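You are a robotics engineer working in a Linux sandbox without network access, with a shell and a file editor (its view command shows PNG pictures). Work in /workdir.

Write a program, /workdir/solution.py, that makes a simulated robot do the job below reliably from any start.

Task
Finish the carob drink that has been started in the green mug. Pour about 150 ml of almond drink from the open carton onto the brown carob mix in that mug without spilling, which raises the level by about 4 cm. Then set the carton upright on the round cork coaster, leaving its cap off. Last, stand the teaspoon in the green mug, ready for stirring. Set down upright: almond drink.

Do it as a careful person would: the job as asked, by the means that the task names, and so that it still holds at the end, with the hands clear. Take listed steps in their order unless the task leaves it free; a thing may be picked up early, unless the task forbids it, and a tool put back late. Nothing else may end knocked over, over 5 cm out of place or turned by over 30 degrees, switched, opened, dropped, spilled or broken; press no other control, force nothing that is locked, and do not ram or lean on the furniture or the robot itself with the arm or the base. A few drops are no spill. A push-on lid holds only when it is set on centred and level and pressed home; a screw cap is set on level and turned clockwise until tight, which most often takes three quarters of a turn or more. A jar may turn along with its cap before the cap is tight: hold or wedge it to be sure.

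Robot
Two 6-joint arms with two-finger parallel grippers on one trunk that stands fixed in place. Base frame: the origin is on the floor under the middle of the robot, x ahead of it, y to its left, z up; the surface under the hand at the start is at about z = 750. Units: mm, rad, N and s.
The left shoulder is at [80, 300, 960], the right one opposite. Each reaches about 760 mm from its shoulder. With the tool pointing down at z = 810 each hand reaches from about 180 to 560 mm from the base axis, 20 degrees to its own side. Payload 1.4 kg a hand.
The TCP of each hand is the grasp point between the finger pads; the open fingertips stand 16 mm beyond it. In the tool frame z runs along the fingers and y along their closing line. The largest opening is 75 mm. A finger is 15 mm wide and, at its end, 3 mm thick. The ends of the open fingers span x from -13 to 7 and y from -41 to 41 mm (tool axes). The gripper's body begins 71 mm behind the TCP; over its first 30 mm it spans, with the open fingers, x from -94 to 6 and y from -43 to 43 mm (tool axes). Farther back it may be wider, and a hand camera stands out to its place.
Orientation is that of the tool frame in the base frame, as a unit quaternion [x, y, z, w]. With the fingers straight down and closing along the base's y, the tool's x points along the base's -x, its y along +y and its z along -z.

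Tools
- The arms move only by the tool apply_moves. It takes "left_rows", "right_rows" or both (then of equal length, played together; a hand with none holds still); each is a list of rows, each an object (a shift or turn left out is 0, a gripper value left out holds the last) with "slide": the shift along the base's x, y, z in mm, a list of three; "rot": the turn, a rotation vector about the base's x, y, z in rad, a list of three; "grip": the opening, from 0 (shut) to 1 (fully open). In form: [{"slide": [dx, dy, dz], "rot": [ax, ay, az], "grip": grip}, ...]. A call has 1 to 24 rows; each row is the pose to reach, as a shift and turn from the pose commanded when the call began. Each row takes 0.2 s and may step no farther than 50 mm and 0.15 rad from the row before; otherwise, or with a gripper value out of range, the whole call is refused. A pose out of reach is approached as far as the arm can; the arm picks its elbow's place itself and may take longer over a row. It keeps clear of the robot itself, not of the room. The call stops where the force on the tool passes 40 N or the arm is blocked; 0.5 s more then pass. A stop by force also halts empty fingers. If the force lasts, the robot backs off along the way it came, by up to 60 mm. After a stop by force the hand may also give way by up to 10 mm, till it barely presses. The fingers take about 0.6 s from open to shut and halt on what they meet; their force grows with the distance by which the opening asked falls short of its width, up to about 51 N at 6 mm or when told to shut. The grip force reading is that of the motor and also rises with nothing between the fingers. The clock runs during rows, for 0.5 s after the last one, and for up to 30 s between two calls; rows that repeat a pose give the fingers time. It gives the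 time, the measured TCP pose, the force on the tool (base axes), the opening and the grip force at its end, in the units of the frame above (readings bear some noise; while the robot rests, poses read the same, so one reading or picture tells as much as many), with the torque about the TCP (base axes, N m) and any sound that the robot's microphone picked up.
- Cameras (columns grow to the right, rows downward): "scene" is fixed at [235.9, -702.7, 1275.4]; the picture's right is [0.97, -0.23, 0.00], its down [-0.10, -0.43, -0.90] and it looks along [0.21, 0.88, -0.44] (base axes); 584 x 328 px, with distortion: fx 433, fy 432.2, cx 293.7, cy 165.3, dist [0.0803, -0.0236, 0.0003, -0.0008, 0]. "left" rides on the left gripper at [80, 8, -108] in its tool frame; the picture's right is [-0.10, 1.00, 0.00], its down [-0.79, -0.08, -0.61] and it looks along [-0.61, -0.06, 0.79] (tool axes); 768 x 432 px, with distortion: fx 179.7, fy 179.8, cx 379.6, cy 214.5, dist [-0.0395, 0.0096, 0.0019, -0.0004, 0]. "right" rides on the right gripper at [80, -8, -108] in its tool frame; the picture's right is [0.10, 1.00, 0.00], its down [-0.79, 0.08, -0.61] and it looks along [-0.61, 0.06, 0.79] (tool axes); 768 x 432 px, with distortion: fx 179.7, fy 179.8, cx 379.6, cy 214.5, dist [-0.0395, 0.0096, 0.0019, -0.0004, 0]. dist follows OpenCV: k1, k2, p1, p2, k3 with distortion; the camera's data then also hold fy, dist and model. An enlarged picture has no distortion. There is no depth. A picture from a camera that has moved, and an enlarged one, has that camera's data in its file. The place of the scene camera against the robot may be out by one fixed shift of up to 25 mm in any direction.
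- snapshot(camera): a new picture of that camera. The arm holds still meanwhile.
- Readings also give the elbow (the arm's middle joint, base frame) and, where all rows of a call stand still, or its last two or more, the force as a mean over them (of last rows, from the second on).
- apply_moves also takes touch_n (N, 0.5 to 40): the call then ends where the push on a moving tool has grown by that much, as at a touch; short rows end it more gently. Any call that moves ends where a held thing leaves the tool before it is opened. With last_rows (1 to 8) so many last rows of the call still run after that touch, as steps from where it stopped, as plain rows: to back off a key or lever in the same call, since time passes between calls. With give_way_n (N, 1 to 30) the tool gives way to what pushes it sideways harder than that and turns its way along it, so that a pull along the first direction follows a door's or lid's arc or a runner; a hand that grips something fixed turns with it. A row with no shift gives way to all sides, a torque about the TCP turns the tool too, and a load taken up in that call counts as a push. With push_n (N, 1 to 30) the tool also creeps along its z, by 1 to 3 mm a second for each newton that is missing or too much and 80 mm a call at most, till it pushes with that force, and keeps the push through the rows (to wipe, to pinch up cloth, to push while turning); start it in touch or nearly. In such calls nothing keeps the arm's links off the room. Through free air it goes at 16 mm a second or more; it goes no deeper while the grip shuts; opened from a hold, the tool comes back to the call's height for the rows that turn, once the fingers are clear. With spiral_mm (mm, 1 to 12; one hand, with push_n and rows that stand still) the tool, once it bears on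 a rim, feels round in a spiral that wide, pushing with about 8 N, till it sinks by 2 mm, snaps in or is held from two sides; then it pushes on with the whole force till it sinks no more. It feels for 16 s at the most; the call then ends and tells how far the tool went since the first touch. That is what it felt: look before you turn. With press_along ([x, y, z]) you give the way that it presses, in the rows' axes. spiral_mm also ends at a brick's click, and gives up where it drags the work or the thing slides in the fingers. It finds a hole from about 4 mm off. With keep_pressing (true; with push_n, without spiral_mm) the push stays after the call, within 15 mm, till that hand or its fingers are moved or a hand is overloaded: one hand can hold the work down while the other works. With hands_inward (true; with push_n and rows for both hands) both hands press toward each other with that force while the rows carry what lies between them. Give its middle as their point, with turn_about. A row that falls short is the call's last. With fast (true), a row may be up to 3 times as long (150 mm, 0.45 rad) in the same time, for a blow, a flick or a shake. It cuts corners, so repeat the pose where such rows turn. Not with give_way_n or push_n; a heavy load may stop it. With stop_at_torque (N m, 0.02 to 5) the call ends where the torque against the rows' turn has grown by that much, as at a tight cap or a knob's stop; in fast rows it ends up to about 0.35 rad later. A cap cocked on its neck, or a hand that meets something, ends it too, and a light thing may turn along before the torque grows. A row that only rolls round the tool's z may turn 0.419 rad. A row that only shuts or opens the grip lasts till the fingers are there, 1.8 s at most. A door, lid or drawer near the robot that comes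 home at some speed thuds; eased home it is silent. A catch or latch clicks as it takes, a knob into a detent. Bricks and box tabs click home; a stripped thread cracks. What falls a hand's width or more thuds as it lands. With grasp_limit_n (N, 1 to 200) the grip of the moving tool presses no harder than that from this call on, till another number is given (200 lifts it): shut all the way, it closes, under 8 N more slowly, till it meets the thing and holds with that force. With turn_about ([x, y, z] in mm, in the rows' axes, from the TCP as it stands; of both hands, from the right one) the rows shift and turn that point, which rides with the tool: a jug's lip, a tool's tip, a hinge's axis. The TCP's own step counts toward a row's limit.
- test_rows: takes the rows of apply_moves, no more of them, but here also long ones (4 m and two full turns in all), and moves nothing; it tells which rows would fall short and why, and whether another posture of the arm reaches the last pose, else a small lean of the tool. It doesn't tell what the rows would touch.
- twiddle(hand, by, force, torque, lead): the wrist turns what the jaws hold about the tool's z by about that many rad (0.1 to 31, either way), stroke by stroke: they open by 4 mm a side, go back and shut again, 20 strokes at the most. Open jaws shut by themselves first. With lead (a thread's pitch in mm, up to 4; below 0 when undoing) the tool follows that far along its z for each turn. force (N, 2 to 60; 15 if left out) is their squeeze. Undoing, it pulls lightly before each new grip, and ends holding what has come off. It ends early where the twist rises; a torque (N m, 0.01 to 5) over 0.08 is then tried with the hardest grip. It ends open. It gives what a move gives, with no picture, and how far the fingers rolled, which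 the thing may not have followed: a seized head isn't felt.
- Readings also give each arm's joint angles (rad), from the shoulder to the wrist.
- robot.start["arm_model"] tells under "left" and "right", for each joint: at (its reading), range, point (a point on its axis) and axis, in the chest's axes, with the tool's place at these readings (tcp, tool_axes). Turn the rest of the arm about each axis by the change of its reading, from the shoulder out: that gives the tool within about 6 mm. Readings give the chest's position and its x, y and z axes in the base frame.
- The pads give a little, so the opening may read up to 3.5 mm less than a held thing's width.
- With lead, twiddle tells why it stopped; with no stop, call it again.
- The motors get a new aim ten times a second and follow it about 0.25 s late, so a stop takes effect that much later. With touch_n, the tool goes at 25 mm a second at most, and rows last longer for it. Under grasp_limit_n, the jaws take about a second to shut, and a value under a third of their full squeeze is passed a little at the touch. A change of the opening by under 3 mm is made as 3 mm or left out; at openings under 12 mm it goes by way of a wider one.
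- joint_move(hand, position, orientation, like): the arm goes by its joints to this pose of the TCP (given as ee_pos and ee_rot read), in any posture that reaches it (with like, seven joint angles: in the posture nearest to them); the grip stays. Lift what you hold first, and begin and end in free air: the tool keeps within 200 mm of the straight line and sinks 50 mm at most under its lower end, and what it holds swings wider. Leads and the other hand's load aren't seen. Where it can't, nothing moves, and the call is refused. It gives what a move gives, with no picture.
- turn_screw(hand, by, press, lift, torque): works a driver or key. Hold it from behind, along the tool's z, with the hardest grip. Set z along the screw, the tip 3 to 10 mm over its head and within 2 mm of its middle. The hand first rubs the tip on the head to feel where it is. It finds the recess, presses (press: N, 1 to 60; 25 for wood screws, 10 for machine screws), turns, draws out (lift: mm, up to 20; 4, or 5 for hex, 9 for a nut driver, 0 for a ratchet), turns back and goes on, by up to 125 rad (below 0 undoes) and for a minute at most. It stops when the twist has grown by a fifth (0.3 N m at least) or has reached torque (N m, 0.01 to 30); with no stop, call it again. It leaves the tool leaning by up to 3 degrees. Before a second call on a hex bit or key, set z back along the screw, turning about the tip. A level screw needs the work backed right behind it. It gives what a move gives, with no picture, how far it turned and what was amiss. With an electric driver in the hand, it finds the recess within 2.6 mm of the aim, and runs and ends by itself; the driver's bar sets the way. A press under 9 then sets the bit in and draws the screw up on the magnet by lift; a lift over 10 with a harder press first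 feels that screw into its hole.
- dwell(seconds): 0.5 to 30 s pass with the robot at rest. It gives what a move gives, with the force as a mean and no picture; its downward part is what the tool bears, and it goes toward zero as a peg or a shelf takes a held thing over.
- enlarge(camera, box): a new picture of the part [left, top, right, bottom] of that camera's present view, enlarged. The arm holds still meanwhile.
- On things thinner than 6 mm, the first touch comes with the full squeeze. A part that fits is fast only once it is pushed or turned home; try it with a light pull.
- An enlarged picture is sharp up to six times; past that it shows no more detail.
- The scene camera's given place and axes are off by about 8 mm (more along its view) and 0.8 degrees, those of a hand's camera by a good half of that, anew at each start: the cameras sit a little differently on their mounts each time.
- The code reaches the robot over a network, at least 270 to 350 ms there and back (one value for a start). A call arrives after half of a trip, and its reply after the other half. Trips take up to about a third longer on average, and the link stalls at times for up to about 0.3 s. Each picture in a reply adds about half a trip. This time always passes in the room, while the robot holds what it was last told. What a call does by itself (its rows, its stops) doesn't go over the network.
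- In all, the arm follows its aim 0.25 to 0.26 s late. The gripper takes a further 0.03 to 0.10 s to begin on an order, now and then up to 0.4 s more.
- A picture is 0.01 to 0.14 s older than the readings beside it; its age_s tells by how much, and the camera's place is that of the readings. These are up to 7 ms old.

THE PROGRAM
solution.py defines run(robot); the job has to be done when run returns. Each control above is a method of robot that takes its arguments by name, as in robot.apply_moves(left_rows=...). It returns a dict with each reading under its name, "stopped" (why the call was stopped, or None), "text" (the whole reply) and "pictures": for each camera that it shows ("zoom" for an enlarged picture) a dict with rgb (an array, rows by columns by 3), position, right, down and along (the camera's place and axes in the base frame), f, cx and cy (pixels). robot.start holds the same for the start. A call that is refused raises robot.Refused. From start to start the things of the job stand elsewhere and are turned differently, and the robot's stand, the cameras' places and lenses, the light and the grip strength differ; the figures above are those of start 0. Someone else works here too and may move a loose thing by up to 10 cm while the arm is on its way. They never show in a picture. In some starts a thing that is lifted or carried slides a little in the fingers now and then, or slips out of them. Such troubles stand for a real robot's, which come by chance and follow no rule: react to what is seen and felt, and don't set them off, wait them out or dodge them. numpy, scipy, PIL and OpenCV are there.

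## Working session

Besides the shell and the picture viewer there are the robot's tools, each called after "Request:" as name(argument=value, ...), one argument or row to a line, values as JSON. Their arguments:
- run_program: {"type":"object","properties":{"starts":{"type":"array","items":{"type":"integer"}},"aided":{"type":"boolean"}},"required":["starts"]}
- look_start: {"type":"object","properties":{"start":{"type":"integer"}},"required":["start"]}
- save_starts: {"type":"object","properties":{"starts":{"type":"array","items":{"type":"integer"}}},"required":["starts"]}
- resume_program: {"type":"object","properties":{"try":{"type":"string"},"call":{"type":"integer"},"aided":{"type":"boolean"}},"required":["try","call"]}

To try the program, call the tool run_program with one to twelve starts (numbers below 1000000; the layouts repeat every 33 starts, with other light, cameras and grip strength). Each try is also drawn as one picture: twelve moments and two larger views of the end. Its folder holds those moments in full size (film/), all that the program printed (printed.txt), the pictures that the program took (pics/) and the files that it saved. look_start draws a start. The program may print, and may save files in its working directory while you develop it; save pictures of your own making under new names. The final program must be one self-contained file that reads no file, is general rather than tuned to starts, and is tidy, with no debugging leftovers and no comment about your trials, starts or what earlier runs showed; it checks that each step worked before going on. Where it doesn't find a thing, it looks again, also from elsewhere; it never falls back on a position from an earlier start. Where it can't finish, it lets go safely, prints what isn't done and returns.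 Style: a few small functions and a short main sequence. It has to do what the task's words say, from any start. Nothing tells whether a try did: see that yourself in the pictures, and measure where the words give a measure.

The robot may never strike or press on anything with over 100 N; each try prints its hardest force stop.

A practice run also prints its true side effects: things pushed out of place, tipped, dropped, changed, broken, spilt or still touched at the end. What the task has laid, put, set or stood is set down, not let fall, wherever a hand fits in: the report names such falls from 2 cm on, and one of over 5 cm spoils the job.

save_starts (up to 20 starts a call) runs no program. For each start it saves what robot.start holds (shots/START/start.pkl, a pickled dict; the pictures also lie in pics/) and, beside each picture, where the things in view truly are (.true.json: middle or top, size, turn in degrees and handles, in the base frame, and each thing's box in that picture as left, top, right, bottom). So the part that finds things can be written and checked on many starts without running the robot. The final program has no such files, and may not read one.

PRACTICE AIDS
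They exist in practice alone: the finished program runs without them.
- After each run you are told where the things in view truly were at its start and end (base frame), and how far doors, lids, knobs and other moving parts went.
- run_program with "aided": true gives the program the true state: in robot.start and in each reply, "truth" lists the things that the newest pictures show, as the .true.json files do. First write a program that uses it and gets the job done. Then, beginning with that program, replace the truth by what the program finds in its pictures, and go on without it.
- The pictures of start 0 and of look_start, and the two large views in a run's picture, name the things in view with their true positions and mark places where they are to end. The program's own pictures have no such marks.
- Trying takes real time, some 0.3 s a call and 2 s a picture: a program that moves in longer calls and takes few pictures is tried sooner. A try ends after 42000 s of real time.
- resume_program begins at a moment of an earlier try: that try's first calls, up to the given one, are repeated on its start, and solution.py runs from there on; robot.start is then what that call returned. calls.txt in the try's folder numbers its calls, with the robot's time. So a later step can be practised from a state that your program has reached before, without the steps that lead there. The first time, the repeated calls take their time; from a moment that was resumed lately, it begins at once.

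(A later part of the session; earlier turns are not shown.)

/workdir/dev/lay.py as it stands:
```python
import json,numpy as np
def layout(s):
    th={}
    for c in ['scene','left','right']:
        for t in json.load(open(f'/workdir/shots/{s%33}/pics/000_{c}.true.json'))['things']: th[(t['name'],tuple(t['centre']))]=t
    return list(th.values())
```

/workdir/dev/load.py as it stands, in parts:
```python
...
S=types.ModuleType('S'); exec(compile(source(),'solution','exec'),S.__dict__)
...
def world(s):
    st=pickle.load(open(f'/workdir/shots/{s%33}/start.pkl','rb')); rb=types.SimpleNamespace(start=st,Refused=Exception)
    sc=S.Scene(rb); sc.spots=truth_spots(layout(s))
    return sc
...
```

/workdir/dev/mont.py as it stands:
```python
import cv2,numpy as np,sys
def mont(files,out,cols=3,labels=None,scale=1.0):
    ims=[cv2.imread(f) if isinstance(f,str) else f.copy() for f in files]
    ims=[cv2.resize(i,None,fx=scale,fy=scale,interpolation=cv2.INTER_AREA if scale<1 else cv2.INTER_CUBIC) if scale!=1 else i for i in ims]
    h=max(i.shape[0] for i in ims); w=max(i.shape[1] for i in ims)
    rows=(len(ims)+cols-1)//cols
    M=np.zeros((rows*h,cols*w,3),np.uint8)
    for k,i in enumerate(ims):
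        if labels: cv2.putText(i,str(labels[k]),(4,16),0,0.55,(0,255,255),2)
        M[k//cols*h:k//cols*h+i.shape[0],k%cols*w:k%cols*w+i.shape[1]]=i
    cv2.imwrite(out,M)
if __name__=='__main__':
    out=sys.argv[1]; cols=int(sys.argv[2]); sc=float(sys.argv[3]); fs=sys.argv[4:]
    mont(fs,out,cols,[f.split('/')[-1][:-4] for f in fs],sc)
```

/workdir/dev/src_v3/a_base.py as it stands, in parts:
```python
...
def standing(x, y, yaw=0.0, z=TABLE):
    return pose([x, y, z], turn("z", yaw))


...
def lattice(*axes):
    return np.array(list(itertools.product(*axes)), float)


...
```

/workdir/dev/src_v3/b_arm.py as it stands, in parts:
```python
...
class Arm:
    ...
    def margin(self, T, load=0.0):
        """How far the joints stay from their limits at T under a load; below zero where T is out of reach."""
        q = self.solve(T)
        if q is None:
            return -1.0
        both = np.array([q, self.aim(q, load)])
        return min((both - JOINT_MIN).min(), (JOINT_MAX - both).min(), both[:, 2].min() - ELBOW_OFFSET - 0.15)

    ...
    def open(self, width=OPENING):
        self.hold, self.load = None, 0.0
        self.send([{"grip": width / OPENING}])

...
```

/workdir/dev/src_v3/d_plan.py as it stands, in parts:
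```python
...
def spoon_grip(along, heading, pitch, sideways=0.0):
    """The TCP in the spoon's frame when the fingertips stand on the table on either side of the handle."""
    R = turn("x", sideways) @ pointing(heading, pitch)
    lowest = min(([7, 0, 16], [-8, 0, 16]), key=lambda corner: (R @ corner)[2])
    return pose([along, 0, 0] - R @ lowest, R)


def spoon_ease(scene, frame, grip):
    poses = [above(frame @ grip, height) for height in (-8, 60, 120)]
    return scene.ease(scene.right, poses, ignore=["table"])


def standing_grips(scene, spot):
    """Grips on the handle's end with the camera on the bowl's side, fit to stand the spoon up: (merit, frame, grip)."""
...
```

Request:
run_program(
  starts=[100,107,115,123,129],
)

```text
start 100: the program ran to its end; ended at 316 s after 199 calls; force stops 0; side effects: none; picture: runs/033_start100/film.png
truly, at the start (base frame, mm): almond drink carton middle [458.0, 281.0, 851.0], turned 74.0 degrees; mug middle [454.0, -22.0, 797.0], turned -81.0 degrees; coaster middle [587.0, 56.0, 753.0], turned 23.0 degrees; teaspoon middle [406.0, -255.0, 757.0], turned -28.0 degrees; lid middle [450.0, 370.0, 755.0], turned -90.0 degrees; kitchen scale tare button middle [572.0, 491.0, 769.0], slid to -0.0 (shut 0.0, open 2.0); small dish middle [735.0, -341.0, 763.0], turned -90.0 degrees; napkin middle [661.0, -526.0, 752.0], its own corners [[589.0, -441.0, 751.0], [586.0, -453.0, 752.0], [594.0, -450.0, 753.0], [596.0, -449.0, 755.0]], 27% lying open; lid middle [735.0, 279.0, 849.0], turned -75.0 degrees; carob jar middle [735.0, 279.0, 801.0], turned -75.0 degrees; kitchen scale middle [655.0, 550.0, 759.0], turned -87.0 degrees
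truly, at the end (base frame, mm): almond drink carton middle [593.0, 54.0, 857.0], turned -24.0 degrees; mug middle [454.0, -22.0, 797.0], turned -81.0 degrees; coaster middle [587.0, 56.0, 753.0], turned 22.0 degrees; teaspoon middle [464.0, 10.0, 819.0], turned -139.0 degrees; lid middle [450.0, 370.0, 755.0], turned -90.0 degrees
truly, parts that move: kitchen scale tare button slides from 0 (shut) to 2 (open) mm: -0 at the start, -0 to -0 on the way, -0 at the end; syrup bottle flip lid turns from 0 (shut) to 150 (open) degrees: -0 at the start, -0 to -0 on the way, -0 at the end
Done: the drink is poured, the carton is on the coaster and the spoon stands in the mug.

start 107: the program ran to its end; ended at 296 s after 155 calls; force stops 0; side effects: none; picture: runs/033_start107/film.png
truly, at the start (base frame, mm): almond drink carton middle [363.0, 113.0, 851.0], turned 120.0 degrees; mug middle [526.0, 4.0, 797.0], turned 93.0 degrees; coaster middle [526.0, 279.0, 753.0], turned 5.0 degrees; teaspoon middle [359.0, -100.0, 757.0], turned 44.0 degrees; lid middle [350.0, 320.0, 755.0], turned -90.0 degrees; kitchen scale tare button middle [472.0, 441.0, 769.0], slid to -0.0 (shut 0.0, open 2.0); lid middle [675.0, 275.0, 849.0], turned -75.0 degrees; kitchen scale middle [555.0, 500.0, 759.0], turned -87.0 degrees; carob jar middle [675.0, 275.0, 801.0], turned -75.0 degrees; small dish middle [675.0, -345.0, 763.0], turned -90.0 degrees; napkin middle [561.0, -576.0, 752.0], its own corners [[489.0, -491.0, 751.0], [486.0, -503.0, 752.0], [494.0, -500.0, 753.0], [496.0, -499.0, 755.0]], 27% lying open; small dish middle [715.0, 40.0, 763.0], turned -90.0 degrees
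truly, at the end (base frame, mm): almond drink carton middle [510.0, 159.0, 851.0], turned 152.0 degrees; mug middle [526.0, 4.0, 797.0], turned 93.0 degrees; coaster middle [526.0, 279.0, 753.0], turned 5.0 degrees; teaspoon middle [359.0, -100.0, 757.0], turned 44.0 degrees; lid middle [350.0, 320.0, 755.0], turned -90.0 degrees; kitchen scale tare button middle [472.0, 441.0, 769.0], slid to -0.0 (shut 0.0, open 2.0)
truly, parts that move: kitchen scale tare button slides from 0 (shut) to 2 (open) mm: -0 at the start, -0 to -0 on the way, -0 at the end; syrup bottle flip lid turns from 0 (shut) to 150 (open) degrees: -0 at the start, -0 to -0 on the way, -0 at the end
pour_drink: the left hand lost what it held
pour_drink: the left arm was stopped: stopped in row 6 (left hand): the arm was blocked; the commanded pose is now the measured one
pour_drink: the left arm was stopped: stopped in row 6 (left hand): the arm was blocked; the commanded pose is now the measured one
pour_drink: the left arm was stopped: stopped in row 7 (left hand): the arm was blocked; the commanded pose is now the measured one
pour_drink: the left arm was stopped: stopped in row 6 (left hand): the arm was blocked; the commanded pose is now the measured one
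pour_drink: the left arm was stopped: stopped in row 6 (left hand): the arm was blocked; the commanded pose is now the measured one
Not done: pouring the almond drink, setting the carton on the coaster, standing the spoon in the mug

start 115: the program ran to its end; ended at 535 s after 332 calls; force stops 0; side effects: none; picture: runs/033_start115/film.png
truly, at the start (base frame, mm): almond drink carton middle [350.0, 161.0, 851.0], turned -37.0 degrees; mug middle [395.0, 22.0, 797.0], turned -75.0 degrees; coaster middle [598.0, 157.0, 753.0], turned -9.0 degrees; teaspoon middle [450.0, -149.0, 757.0], turned 90.0 degrees; lid middle [350.0, 370.0, 755.0], turned -90.0 degrees; kitchen scale tare button middle [472.0, 491.0, 769.0], slid to -0.0 (shut 0.0, open 2.0); lid middle [676.0, 325.0, 849.0], turned -75.0 degrees; carob jar middle [676.0, 325.0, 801.0], turned -75.0 degrees; napkin middle [561.0, -526.0, 752.0], its own corners [[489.0, -441.0, 751.0], [486.0, -453.0, 752.0], [494.0, -450.0, 753.0], [496.0, -449.0, 755.0]], 27% lying open; small dish middle [676.0, -295.0, 763.0], turned -90.0 degrees; kitchen scale middle [555.0, 550.0, 759.0], turned -87.0 degrees; small dish middle [716.0, 90.0, 763.0], turned -90.0 degrees
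truly, at the end (base frame, mm): almond drink carton middle [601.0, 154.0, 857.0], turned -13.0 degrees; mug middle [395.0, 22.0, 797.0], turned -75.0 degrees; coaster middle [598.0, 157.0, 753.0], turned -9.0 degrees; teaspoon middle [397.0, 57.0, 819.0], turned -130.0 degrees; lid middle [350.0, 370.0, 755.0], turned -90.0 degrees; kitchen scale tare button middle [472.0, 491.0, 769.0], slid to -0.0 (shut 0.0, open 2.0)
truly, parts that move: kitchen scale tare button slides from 0 (shut) to 2 (open) mm: -0 at the start, -0 to -0 on the way, -0 at the end; syrup bottle flip lid turns from 0 (shut) to 150 (open) degrees: -0 at the start, -0 to -0 on the way, -0 at the end
pour_drink: the carton has slid in the fingers
pour_drink: the left hand lost what it held
pour_drink: the carton has slid in the fingers
pour_drink: the carton has slid in the fingers
set_carton_on_coaster: the carton has slid in the fingers
Done: the drink is poured, the carton is on the coaster and the spoon stands in the mug.

start 123: the program ran to its end; ended at 308 s after 183 calls; force stops 0; side effects: none; picture: runs/033_start123/film.png
truly, at the start (base frame, mm): almond drink carton middle [447.0, 139.0, 851.0], turned 59.0 degrees; mug middle [603.0, -38.0, 797.0], turned 3.0 degrees; coaster middle [588.0, 72.0, 753.0], turned -174.0 degrees; teaspoon middle [428.0, -51.0, 757.0], turned 105.0 degrees; lid middle [400.0, 370.0, 755.0], turned -90.0 degrees; kitchen scale tare button middle [522.0, 491.0, 769.0], slid to -0.0 (shut 0.0, open 2.0); lid middle [685.0, 264.0, 849.0], turned -75.0 degrees; carob jar middle [685.0, 264.0, 801.0], turned -75.0 degrees; small dish middle [685.0, -356.0, 763.0], turned -90.0 degrees; napkin middle [611.0, -526.0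, 752.0], its own corners [[539.0, -441.0, 751.0], [536.0, -453.0, 752.0], [544.0, -450.0, 753.0], [546.0, -449.0, 755.0]], 27% lying open; kitchen scale middle [605.0, 550.0, 759.0], turned -87.0 degrees; small dish middle [725.0, 29.0, 763.0], turned -90.0 degrees
truly, at the end (base frame, mm): almond drink carton middle [582.0, 73.0, 857.0], turned -22.0 degrees; mug middle [603.0, -38.0, 797.0], turned 4.0 degrees; coaster middle [588.0, 72.0, 753.0], turned -174.0 degrees; teaspoon middle [592.0, -20.0, 820.0], turned -128.0 degrees; lid middle [400.0, 370.0, 755.0], turned -90.0 degrees; kitchen scale tare button middle [522.0, 491.0, 769.0], slid to -0.0 (shut 0.0, open 2.0)
truly, parts that move: kitchen scale tare button slides from 0 (shut) to 2 (open) mm: -0 at the start, -0 to -0 on the way, -0 at the end; syrup bottle flip lid turns from 0 (shut) to 150 (open) degrees: -0 at the start, -0 to -0 on the way, -0 at the end
Done: the drink is poured, the carton is on the coaster and the spoon stands in the mug.

start 129: the program ran to its end; ended at 381 s after 248 calls; force stops 0; side effects: none; picture: runs/033_start129/film.png
truly, at the start (base frame, mm): almond drink carton middle [375.0, 194.0, 851.0], turned 103.0 degrees; mug middle [425.0, 52.0, 797.0], turned 135.0 degrees; coaster middle [571.0, 156.0, 753.0], turned 1.0 degrees; teaspoon middle [344.0, -85.0, 757.0], turned -161.0 degrees; lid middle [400.0, 320.0, 755.0], turned -90.0 degrees; kitchen scale tare button middle [522.0, 441.0, 769.0], slid to -0.0 (shut 0.0, open 2.0); lid middle [685.0, 346.0, 849.0], turned -75.0 degrees; carob jar middle [685.0, 346.0, 801.0], turned -75.0 degrees; kitchen scale middle [605.0, 500.0, 759.0], turned -87.0 degrees;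 small dish middle [685.0, -274.0, 763.0], turned -90.0 degrees; small dish middle [725.0, 111.0, 763.0], turned -90.0 degrees; napkin middle [611.0, -576.0, 752.0], its own corners [[539.0, -491.0, 751.0], [536.0, -503.0, 752.0], [544.0, -500.0, 753.0], [546.0, -499.0, 755.0]], 27% lying open; syrup bottle flip lid middle [925.0, 191.0, 921.0], turned to -0.0 degrees (shut 0.0, open 150.0); syrup bottle middle [925.0, 191.0, 833.0], turned -96.0 degrees; painted mug middle [800.0, -27.0, 801.0], turned -90.0 degrees; lid middle [900.0, 501.0, 859.0], turned -82.0 degrees
truly, at the end (base frame, mm): almond drink carton middle [575.0, 155.0, 857.0], turned 165.0 degrees; mug middle [425.0, 52.0, 797.0], turned 135.0 degrees; coaster middle [571.0, 156.0, 753.0], turned 1.0 degrees; teaspoon middle [336.0, -68.0, 757.0], turned -146.0 degrees; lid middle [400.0, 320.0, 755.0], turned -90.0 degrees; kitchen scale tare button middle [522.0, 441.0, 769.0], slid to -0.0 (shut 0.0, open 2.0)
truly, parts that move: kitchen scale tare button slides from 0 (shut) to 2 (open) mm: -0 at the start, -0 to -0 on the way, -0 at the end; syrup bottle flip lid turns from 0 (shut) to 150 (open) degrees: -0 at the start, -0 to -0 on the way, -0 at the end
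stand_spoon: no way was found to grip the spoon
stand_spoon: no way was found to grip the spoon
stand_spoon: no way was found to grip the spoon
stand_spoon: no way was found to grip the spoon
stand_spoon: no way was found to grip the spoon
stand_spoon: no way was found to grip the spoon
Not done: standing the spoon in the mug
```

```bash
cd /workdir; ls runs/033_start107 | head -20; cut -c1-220 runs/033_start107/calls.txt | sed -n 28,90p
```

```text
calls.txt
film
film.png
pics
printed.txt
solution.py
28 72.8 s apply_moves
29 75.6 s apply_moves
30 76.0 s enlarge
31 79.2 s apply_moves
32 80.5 s apply_moves
33 80.8 s enlarge
34 82.5 s apply_moves
35 84.5 s apply_moves
36 85.8 s apply_moves
37 87.8 s apply_moves
38 88.2 s enlarge
39 90.4 s apply_moves
40 91.9 s apply_moves
41 96.8 s apply_moves
42 97.1 s enlarge
43 97.9 s enlarge
44 102.8 s apply_moves
45 104.3 s apply_moves
46 105.8 s apply_moves
47 109.9 s apply_moves
48 111.2 s apply_moves
49 112.4 s apply_moves
50 117.0 s apply_moves
51 118.3 s apply_moves
52 121.4 s apply_moves
53 121.8 s enlarge
54 124.4 s apply_moves
55 125.6 s apply_moves
56 125.9 s enlarge
57 127.7 s apply_moves
58 129.9 s apply_moves
59 131.1 s apply_moves
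60 133.0 s apply_moves
61 133.3 s enlarge
62 136.1 s apply_moves
63 136.4 s enlarge
64 139.3 s apply_moves
65 140.5 s apply_moves
66 142.8 s apply_moves
67 146.4 s apply_moves
68 147.4 s apply_moves
69 148.6 s apply_moves
70 149.9 s apply_moves
71 151.1 s apply_moves
72 154.0 s apply_moves
73 154.4 s enlarge
74 157.6 s apply_moves
75 158.8 s apply_moves
76 159.1 s enlarge
77 160.9 s apply_moves
78 163.0 s apply_moves
79 164.4 s apply_moves
80 166.3 s apply_moves
81 166.7 s enlarge
82 169.5 s apply_moves
83 169.9 s enlarge
84 172.8 s apply_moves
85 174.0 s apply_moves
86 176.1 s apply_moves
87 179.6 s apply_moves
88 180.7 s apply_moves
89 181.9 s apply_moves
90 183.3 s apply_moves
```

View /workdir/runs/033_start107/film.png

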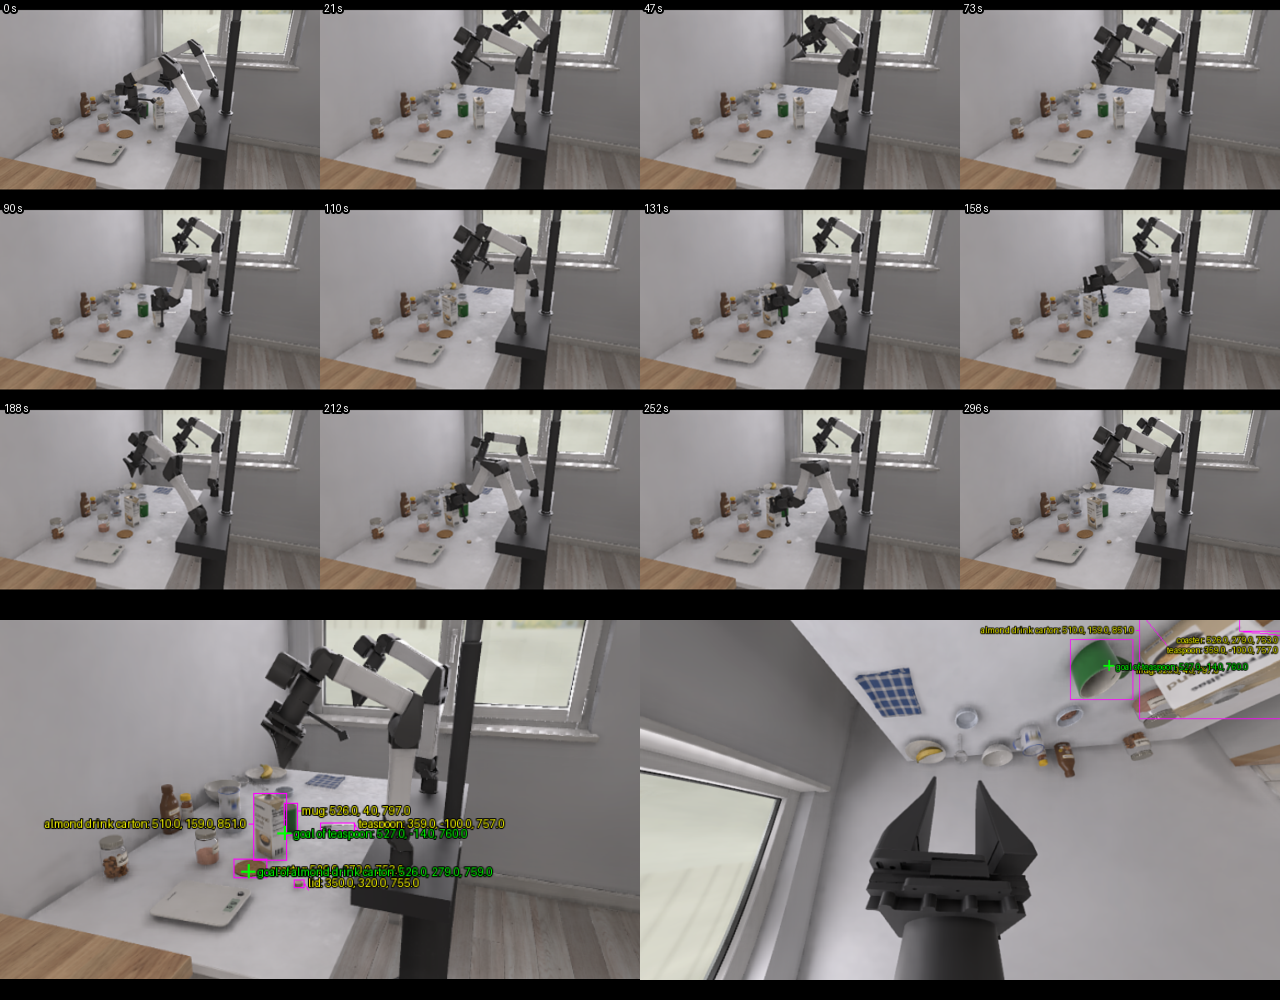

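View /workdir/runs/033_start129/film.png

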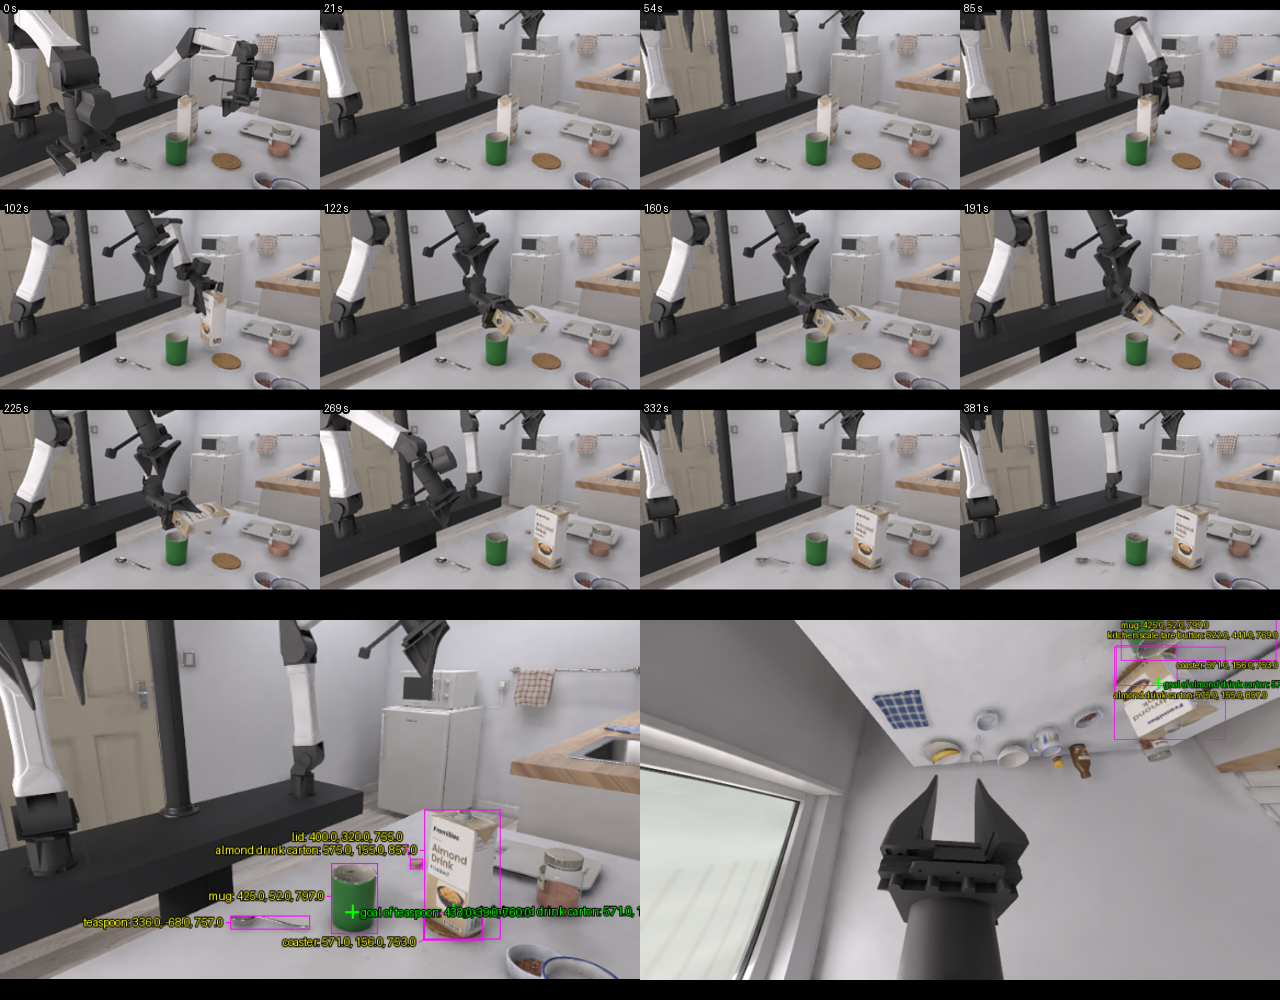

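```bash
cd /workdir; awk '{printf "%s:%s:%s ", $1,$2,substr($4,1,3)}' runs/033_start129/calls.txt | fold -w 220 | tail -12; echo; ls runs/033_start129/pics | tail -40 | tr '\n' ' '; cat dev/pics.py; cat dev/load.py
```

```text
3:134.7:app 74:135.1:enl 75:135.8:enl 76:137.9:app 77:138.2:enl 78:139.1:enl 79:142.6:app 80:142.9:enl 81:144.7:app 82:145.1:enl 83:146.6:app 84:147.0:enl 85:148.5:app 86:148.8:enl 87:150.4:app 88:150.8:enl 89:152.3:app 
90:152.6:enl 91:154.1:app 92:154.5:enl 93:156.0:app 94:156.4:enl 95:157.9:app 96:158.3:enl 97:159.8:app 98:160.1:enl 99:161.6:app 100:162.0:enl 101:163.5:app 102:163.8:enl 103:165.3:app 104:165.7:enl 105:166.3:enl 106:17
1.0:app 107:171.3:enl 108:173.2:app 109:173.5:enl 110:174.4:enl 111:176.5:app 112:176.8:enl 113:177.7:enl 114:181.2:app 115:181.6:enl 116:183.2:app 117:183.6:enl 118:185.1:app 119:185.4:enl 120:186.9:app 121:187.3:enl 12
2:188.8:app 123:189.2:enl 124:190.7:app 125:191.0:enl 126:192.5:app 127:192.9:enl 128:194.4:app 129:194.7:enl 130:196.2:app 131:196.6:enl 132:198.1:app 133:198.4:enl 134:200.0:app 135:200.3:enl 136:201.8:app 137:202.2:en
l 138:203.7:app 139:204.0:enl 140:205.6:app 141:205.9:enl 142:207.4:app 143:207.8:enl 144:209.3:app 145:209.7:enl 146:211.2:app 147:211.5:enl 148:213.0:app 149:213.4:enl 150:214.9:app 151:215.2:enl 152:216.7:app 153:217.
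1:enl 154:218.6:app 155:218.9:enl 156:220.4:app 157:220.8:enl 158:222.4:app 159:222.7:enl 160:224.2:app 161:224.6:enl 162:226.1:app 163:226.4:enl 164:231.3:app 165:231.7:enl 166:234.3:app 167:234.6:enl 168:236.2:app 169:
236.5:enl 170:239.8:app 171:240.1:enl 172:241.0:enl 173:244.4:app 174:246.1:app 175:248.2:app 176:248.5:enl 177:252.8:app 178:255.2:app 179:255.6:enl 180:259.0:app 181:261.9:app 182:262.2:enl 183:265.2:app 184:265.5:enl 
185:268.5:app 186:271.2:app 187:271.5:enl 188:274.3:app 189:275.5:app 190:276.8:app 191:278.1:app 192:279.4:app 193:280.7:app 194:282.3:app 195:284.0:app 196:286.1:app 197:286.4:enl 198:289.0:app 199:289.4:enl 200:292.1:
app 201:293.2:app 202:294.4:app 203:298.1:app 204:299.4:app 205:302.6:app 206:303.0:enl 207:305.5:app 208:305.9:enl 209:308.5:app 210:309.5:app 211:310.8:app 212:314.4:app 213:315.7:app 214:319.0:app 215:319.4:enl 216:32
2.0:app 217:322.4:enl 218:325.0:app 219:326.1:app 220:327.4:app 221:331.2:app 222:332.5:app 223:335.8:app 224:336.1:enl 225:338.7:app 226:339.0:enl 227:341.6:app 228:342.7:app 229:343.9:app 230:347.6:app 231:349.0:app 23
2:352.3:app 233:352.7:enl 234:355.2:app 235:355.6:enl 236:358.2:app 237:359.2:app 238:360.5:app 239:364.2:app 240:365.4:app 241:368.7:app 242:369.1:enl 243:371.6:app 244:372.0:enl 245:374.5:app 246:375.6:app 247:376.9:ap
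p 248:380.6:app 
195_zoom.json 195_zoom.png 198_zoom.json 198_zoom.png 199_zoom.json 199_zoom.png 203_zoom.json 203_zoom.png 207_zoom.json 207_zoom.png 210_zoom.json 210_zoom.png 212_zoom.json 212_zoom.png 216_zoom.json 216_zoom.png 227_zoom.json 227_zoom.png 229_zoom.json 229_zoom.png 237_zoom.json 237_zoom.png 239_zoom.json 239_zoom.png 247_zoom.json 247_zoom.png 249_zoom.json 249_zoom.png 257_zoom.json 257_zoom.png 259_zoom.json 259_zoom.png 267_zoom.json 267_zoom.png 269_zoom.json 269_zoom.png 276_zoom.json 276_zoom.png 279_zoom.json 279_zoom.png import sys,glob,pickle; sys.path.insert(0,'/workdir/dev')
from mont import mont
run=glob.glob(f'/workdir/runs/{sys.argv[1]}*')[0]; log=pickle.load(open(run+'/log.pkl','rb')); base=pickle.load(open(run+'/states.pkl','rb'))[2]
F={i:r['pictures']['zoom']['rgb'][...,::-1] for i,(n,kw,r) in enumerate(log,base) if n=='enlarge'}
sel=[]
for part in sys.argv[2].split(','):
    a,*b=part.split('-'); sel+=[i for i in F if int(a)<=i<=int(b[0] if b else a)]
crop=eval(sys.argv[5]) if len(sys.argv)>5 else (0,0,768,435)
mont([F[i][crop[1]:crop[3],crop[0]:crop[2]].copy() for i in sel],'/workdir/dev/m.png',int(sys.argv[3]) if len(sys.argv)>3 else 3,sel,float(sys.argv[4]) if len(sys.argv)>4 else 0.6)
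import glob,pickle,sys,types,numpy as np
sys.path.insert(0,'/workdir/dev')
def source(extra=''): return ''.join(open(f).read() for f in sorted(glob.glob('/workdir/src/[a-y]_*.py')))+extra
S=types.ModuleType('S'); exec(compile(source(),'solution','exec'),S.__dict__)
from lay import layout
def truth_spots(truth):
    d={t['name']:t for t in truth}; o={}
    if 'mug' in d:
        t=d['mug']; a=np.radians(t['yaw']); o['mug']=np.array([t['centre'][0]-18.5*np.cos(a),t['centre'][1]-18.5*np.sin(a),0])
    if 'coaster' in d: o['coaster']=np.array(d['coaster']['centre'][:2]+[0.])
    if 'almond drink carton' in d: t=d['almond drink carton']; o['carton']=np.array(t['centre'][:2]+[np.radians(t['yaw'])])
    if 'teaspoon' in d: t=d['teaspoon']; o['spoon']=np.array(t['centre'][:2]+[np.radians(t['yaw'])])
    return o
def old_views(run):
    s=int(run.split('start')[1]); log=pickle.load(open(run+'/log.pkl','rb'))
    st=pickle.load(open(f'/workdir/shots/{s%33}/start.pkl','rb')); rb=types.SimpleNamespace(start=st)
    arms={h:S.Arm(rb,h) for h in S.SIDE}; V=[]; tr={}
    for e in log:
        a=arms[e['cam']]; a.readings.update(e['r']); v=S.View(a,e['pic']); v.tag=e['tag']; V.append(v)
        for t in e['truth'] or []: tr[t['name']]=t
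    return arms,V,truth_spots(tr.values())
def arms_from(state,start):
    st=pickle.load(open(state,'rb')); arms={}
    for n in S.SIDE:
        a=S.Arm.__new__(S.Arm); a.name,a.side,a.readings,a.tips,a.load,a.load_point=n,S.SIDE[n],dict(start),None,0,np.zeros(3); a.__dict__.update(st['arms'][n]); arms[n]=a
    return arms,st['stands']
def replay(run,state):
    log=pickle.load(open(run+'/log.pkl','rb')); arms,stands=arms_from(state,log[0][2]); V={}; clock=0
    for i,(n,kw,r) in enumerate(log):
        clock=r.get('clock',clock)
        for a in arms.values(): a.readings.update({k:v for k,v in r.items() if k!='pictures'})
        if n=='enlarge' and kw['camera'] in arms:
            v=V[i]=S.View(arms[kw['camera']],r['pictures']['zoom']); v.clock=clock; v.truth=r.get('truth'); v.joints={h:a.joints() for h,a in arms.items()}
    return arms,stands,V
def plot(series,path='/workdir/dev/m.png',size=(500,1200)):
    import cv2
    im=np.full(size+(3,),255,np.uint8); X=np.concatenate([s[0] for s in series]); Y=np.concatenate([s[1] for s in series]); x0,x1,y0,y1=X.min(),X.max(),np.nanmin(Y),np.nanmax(Y)
    f=lambda x,y:np.c_[40+(x-x0)/(x1-x0)*(size[1]-60),size[0]-25-(y-y0)/(y1-y0)*(size[0]-40)].astype(np.int32)
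    for x in np.linspace(x0,x1,11): p=f(np.array([x]),np.array([y0]))[0]; cv2.line(im,(p[0],0),tuple(p),(220,220,220)); cv2.putText(im,f'{x:.3g}',(p[0]-10,size[0]-8),0,0.4,(0,0,0))
    for y in np.linspace(y0,y1,6): p=f(np.array([x0]),np.array([y]))[0]; cv2.line(im,(size[1],p[1]),tuple(p),(220,220,220)); cv2.putText(im,f'{y:.3g}',(0,p[1]),0,0.4,(0,0,0))
    for k,(x,y) in enumerate(series):
        c=cv2.applyColorMap(np.uint8([[255*k/max(len(series)-1,1)]]),cv2.COLORMAP_JET)[0,0]*0.8; ok=~np.isnan(y); cv2.polylines(im,[f(x[ok],y[ok])],False,c.tolist(),1,cv2.LINE_AA)
    if path: cv2.imwrite(path,im)
    return im
def world(s):
    st=pickle.load(open(f'/workdir/shots/{s%33}/start.pkl','rb')); rb=types.SimpleNamespace(start=st,Refused=Exception)
    sc=S.Scene(rb); sc.spots=truth_spots(layout(s))
    return sc
def views(run,lo=0,hi=10**9):
    import glob
    run=glob.glob(f'/workdir/runs/{run}*')[0]; log=pickle.load(open(run+'/log.pkl','rb')); states,marks,base=pickle.load(open(run+'/states.pkl','rb'))
    st=pickle.loads(states[max(states)]) if states else marks[max(marks)]; read=dict(log[0][2]); V={}; P={}; truth={}
    for i,(n,kw,r) in enumerate(log,base):
        read.update({k:v for k,v in r.items() if k!='pictures'})
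        for t in r.get('truth') or []: truth[t['name']]=t
        if not lo<=i<=hi or i not in marks: continue
        arms={}
        for h in S.SIDE:
            a=S.Arm.__new__(S.Arm); a.__dict__.update(st['arms'][h]); a.readings=dict(read); a.__dict__.update({k:v for k,v in marks[i]['arms'][h].items() if v is not None or k!='white'}); arms[h]=a
        P[i]=types.SimpleNamespace(name=n,kw=kw,r=r,arms=arms,spots=marks[i]['spots'],truth=dict(truth),true=truth_spots(truth.values()))
        if n=='enlarge' and kw['camera'] in arms: V[i]=S.View(arms[kw['camera']],r['pictures']['zoom']); V[i].p=P[i]
    return V,P
```

```bash
cd /workdir; cat dev/mont.py; cat > dev/fp.py <<'E'
# montage of a run's own pictures by call number (works for runs without the harness)
import sys,glob,cv2; sys.path.insert(0,'/workdir/dev')
from mont import mont
def files(run):
    run=glob.glob(f'/workdir/runs/{run}*')[0]
    calls=[int(l.split()[0]) for l in open(run+'/calls.txt') if l.split()[-1]=='enlarge']
    return dict(zip(calls,sorted(glob.glob(run+'/pics/*_zoom.png'))))
if __name__=='__main__':
    F=files(sys.argv[1]); sel=[]
    for part in sys.argv[2].split(','):
        a,*b=part.split('-'); sel+=[i for i in F if int(a)<=i<=int(b[0] if b else a)]
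    def fit(im):
        import numpy as np
        o=np.zeros((435,768,3),np.uint8); s=min(435/im.shape[0],768/im.shape[1]); im=cv2.resize(im,None,fx=s,fy=s)[:435,:768]; o[:im.shape[0],:im.shape[1]]=im; return o
    crop=eval(sys.argv[5]) if len(sys.argv)>5 else (0,0,768,435)
    mont([fit(cv2.imread(F[i]))[crop[1]:crop[3],crop[0]:crop[2]].copy() for i in sel],'/workdir/dev/m.png',int(sys.argv[3]),sel,float(sys.argv[4]))
E
cd dev; python3 fp.py 033_start129 "38-167" 10 0.33 "(0,0,400,435)"; cat ../runs/033_start129/pics/050_zoom.json 2>/dev/null | head -30; ls ../runs/033_start129/pics | head -20 | tr '\n' ' '
```

```text
import cv2,numpy as np,sys
def mont(files,out,cols=3,labels=None,scale=1.0):
    ims=[cv2.imread(f) if isinstance(f,str) else f.copy() for f in files]
    ims=[cv2.resize(i,None,fx=scale,fy=scale,interpolation=cv2.INTER_AREA if scale<1 else cv2.INTER_CUBIC) if scale!=1 else i for i in ims]
    h=max(i.shape[0] for i in ims); w=max(i.shape[1] for i in ims)
    rows=(len(ims)+cols-1)//cols
    M=np.zeros((rows*h,cols*w,3),np.uint8)
    for k,i in enumerate(ims):
        if labels: cv2.putText(i,str(labels[k]),(4,16),0,0.55,(0,255,255),2)
        M[k//cols*h:k//cols*h+i.shape[0],k%cols*w:k%cols*w+i.shape[1]]=i
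    cv2.imwrite(out,M)
if __name__=='__main__':
    out=sys.argv[1]; cols=int(sys.argv[2]); sc=float(sys.argv[3]); fs=sys.argv[4:]
    mont(fs,out,cols,[f.split('/')[-1][:-4] for f in fs],sc)
000_left.json 000_left.png 000_right.json 000_right.png 000_scene.json 000_scene.png 006_zoom.json 006_zoom.png 007_zoom.json 007_zoom.png 010_zoom.json 010_zoom.png 014_zoom.json 014_zoom.png 016_zoom.json 016_zoom.png 017_zoom.json 017_zoom.png 021_zoom.json 021_zoom.png 
```

View /workdir/dev/m.png

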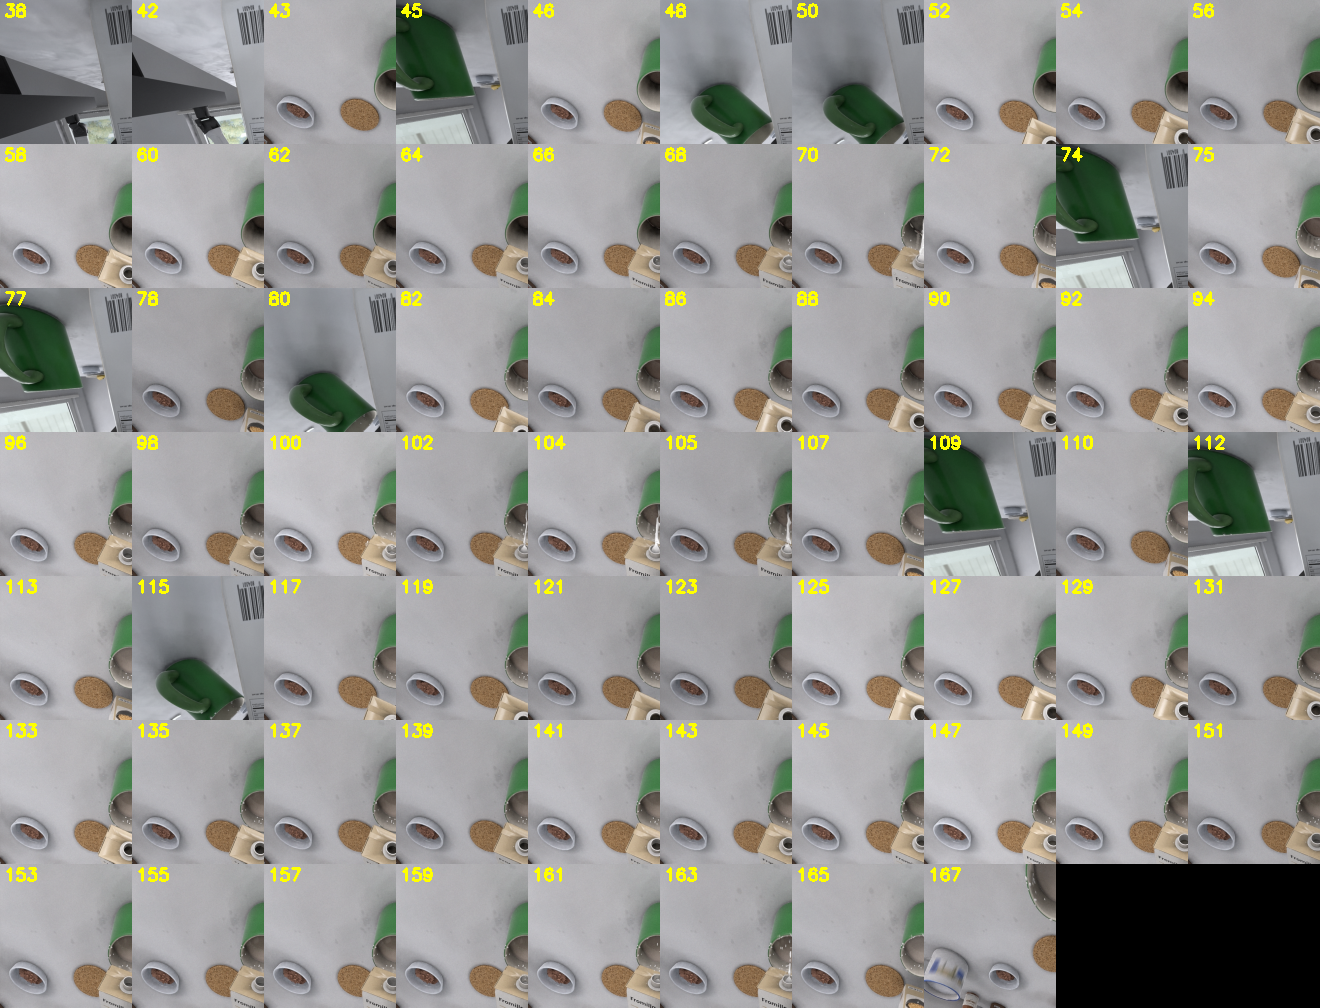

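```bash
cd /workdir/dev; python3 fp.py 033_start129 "43,66-72,100-107,159-165" 5 0.9 "(280,60,570,435)"
```

```text
(no output)
```

View /workdir/dev/m.png

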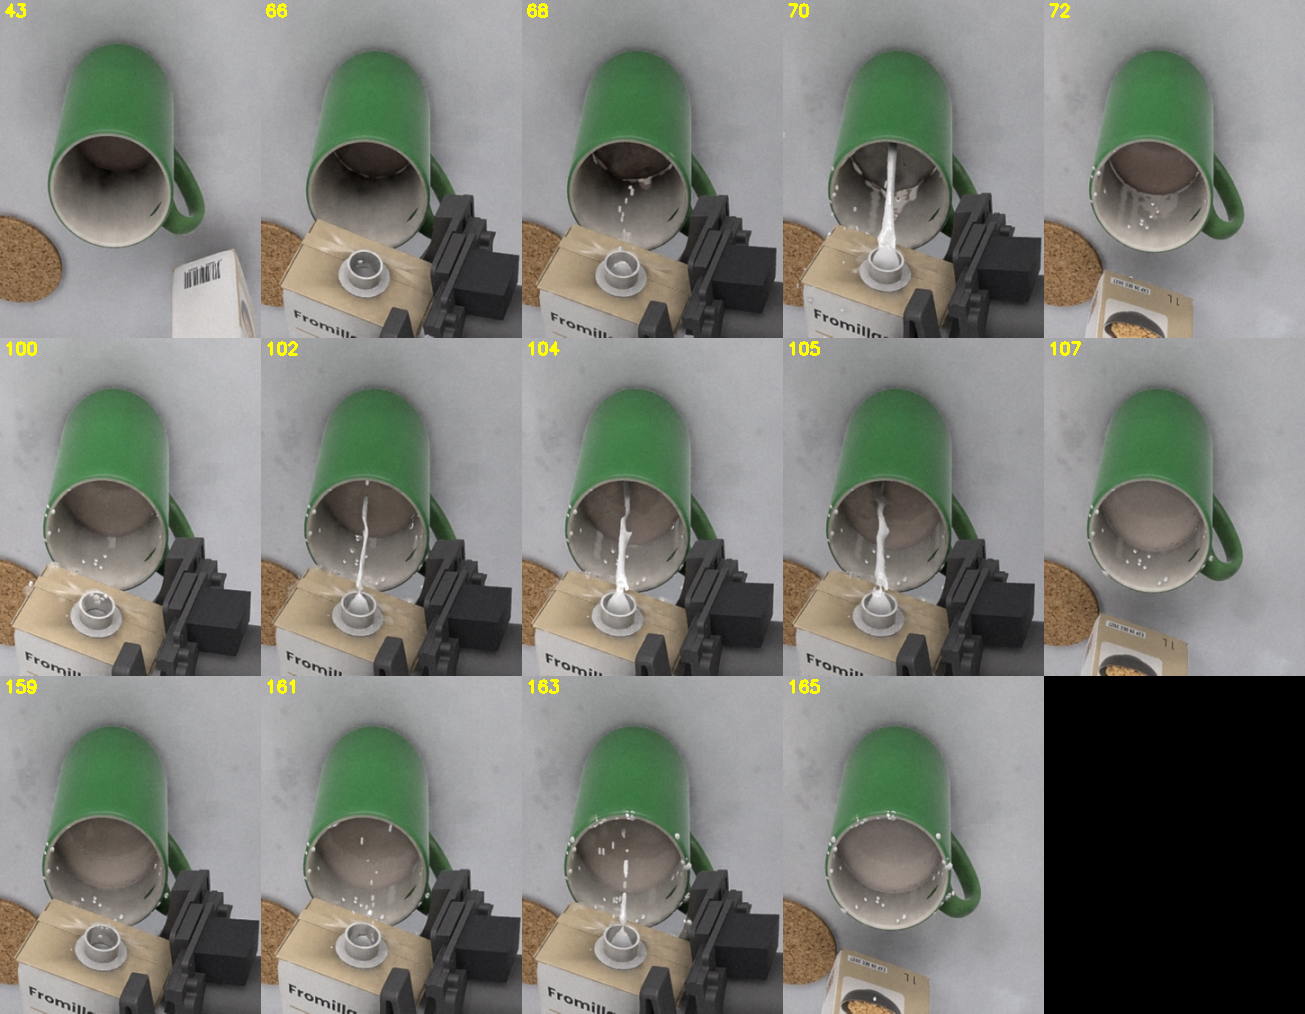

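```bash
cd /workdir/dev; python3 fp.py 033_start129 "182-208" 3 0.55; python3 - <<'E'
from load import *
sc=world(129); sc.spots['carton']=np.array([575,155,np.radians(165)])
np.set_printoptions(precision=2,suppress=True)
for spot in ([344,-85,np.radians(-161)],[336,-68,np.radians(-146)]):
    spot=np.array(spot); print(spot, len(list(S.standing_grips(sc,spot))))
    for h,p,s in S.lattice([0,180],[45,60,75,90,105,120,135],[0,-12,12,-22,22,-32,32]):
        g=S.spoon_grip(-20,*np.radians([h,p,s])); e=S.spoon_ease(sc,S.standing(*spot),g)
        if e>-0.02: print('  ',h,p,s,round(e,2),round(sc.right.margin(S.standing(*spot)@g),2))
E
```

```text
[344.   -85.    -2.81] 0
   180.0 45.0 0.0 0.12 0.54
   180.0 45.0 -12.0 0.2 0.48
   180.0 45.0 12.0 0.07 0.62
   180.0 45.0 -22.0 0.23 0.44
   180.0 45.0 22.0 0.05 0.7
   180.0 45.0 -32.0 0.25 0.43
   180.0 45.0 32.0 0.05 0.73
   180.0 60.0 -12.0 0.04 0.74
   180.0 60.0 -22.0 0.13 0.7
   180.0 60.0 -32.0 0.23 0.68
   180.0 75.0 -22.0 0.0 1.02
   180.0 75.0 -32.0 0.11 1.0
   180.0 90.0 -32.0 -0.01 0.92
   180.0 105.0 32.0 -0.01 -0.02
[336.   -68.    -2.55] 0
   180.0 45.0 0.0 0.15 0.54
   180.0 45.0 -12.0 0.16 0.52
   180.0 45.0 12.0 0.17 0.57
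   180.0 45.0 -22.0 0.19 0.52
   180.0 45.0 22.0 0.16 0.61
   180.0 45.0 -32.0 0.24 0.54
   180.0 45.0 32.0 0.08 0.66
   180.0 60.0 -22.0 -0.0 0.8
   180.0 60.0 -32.0 0.06 0.82
```

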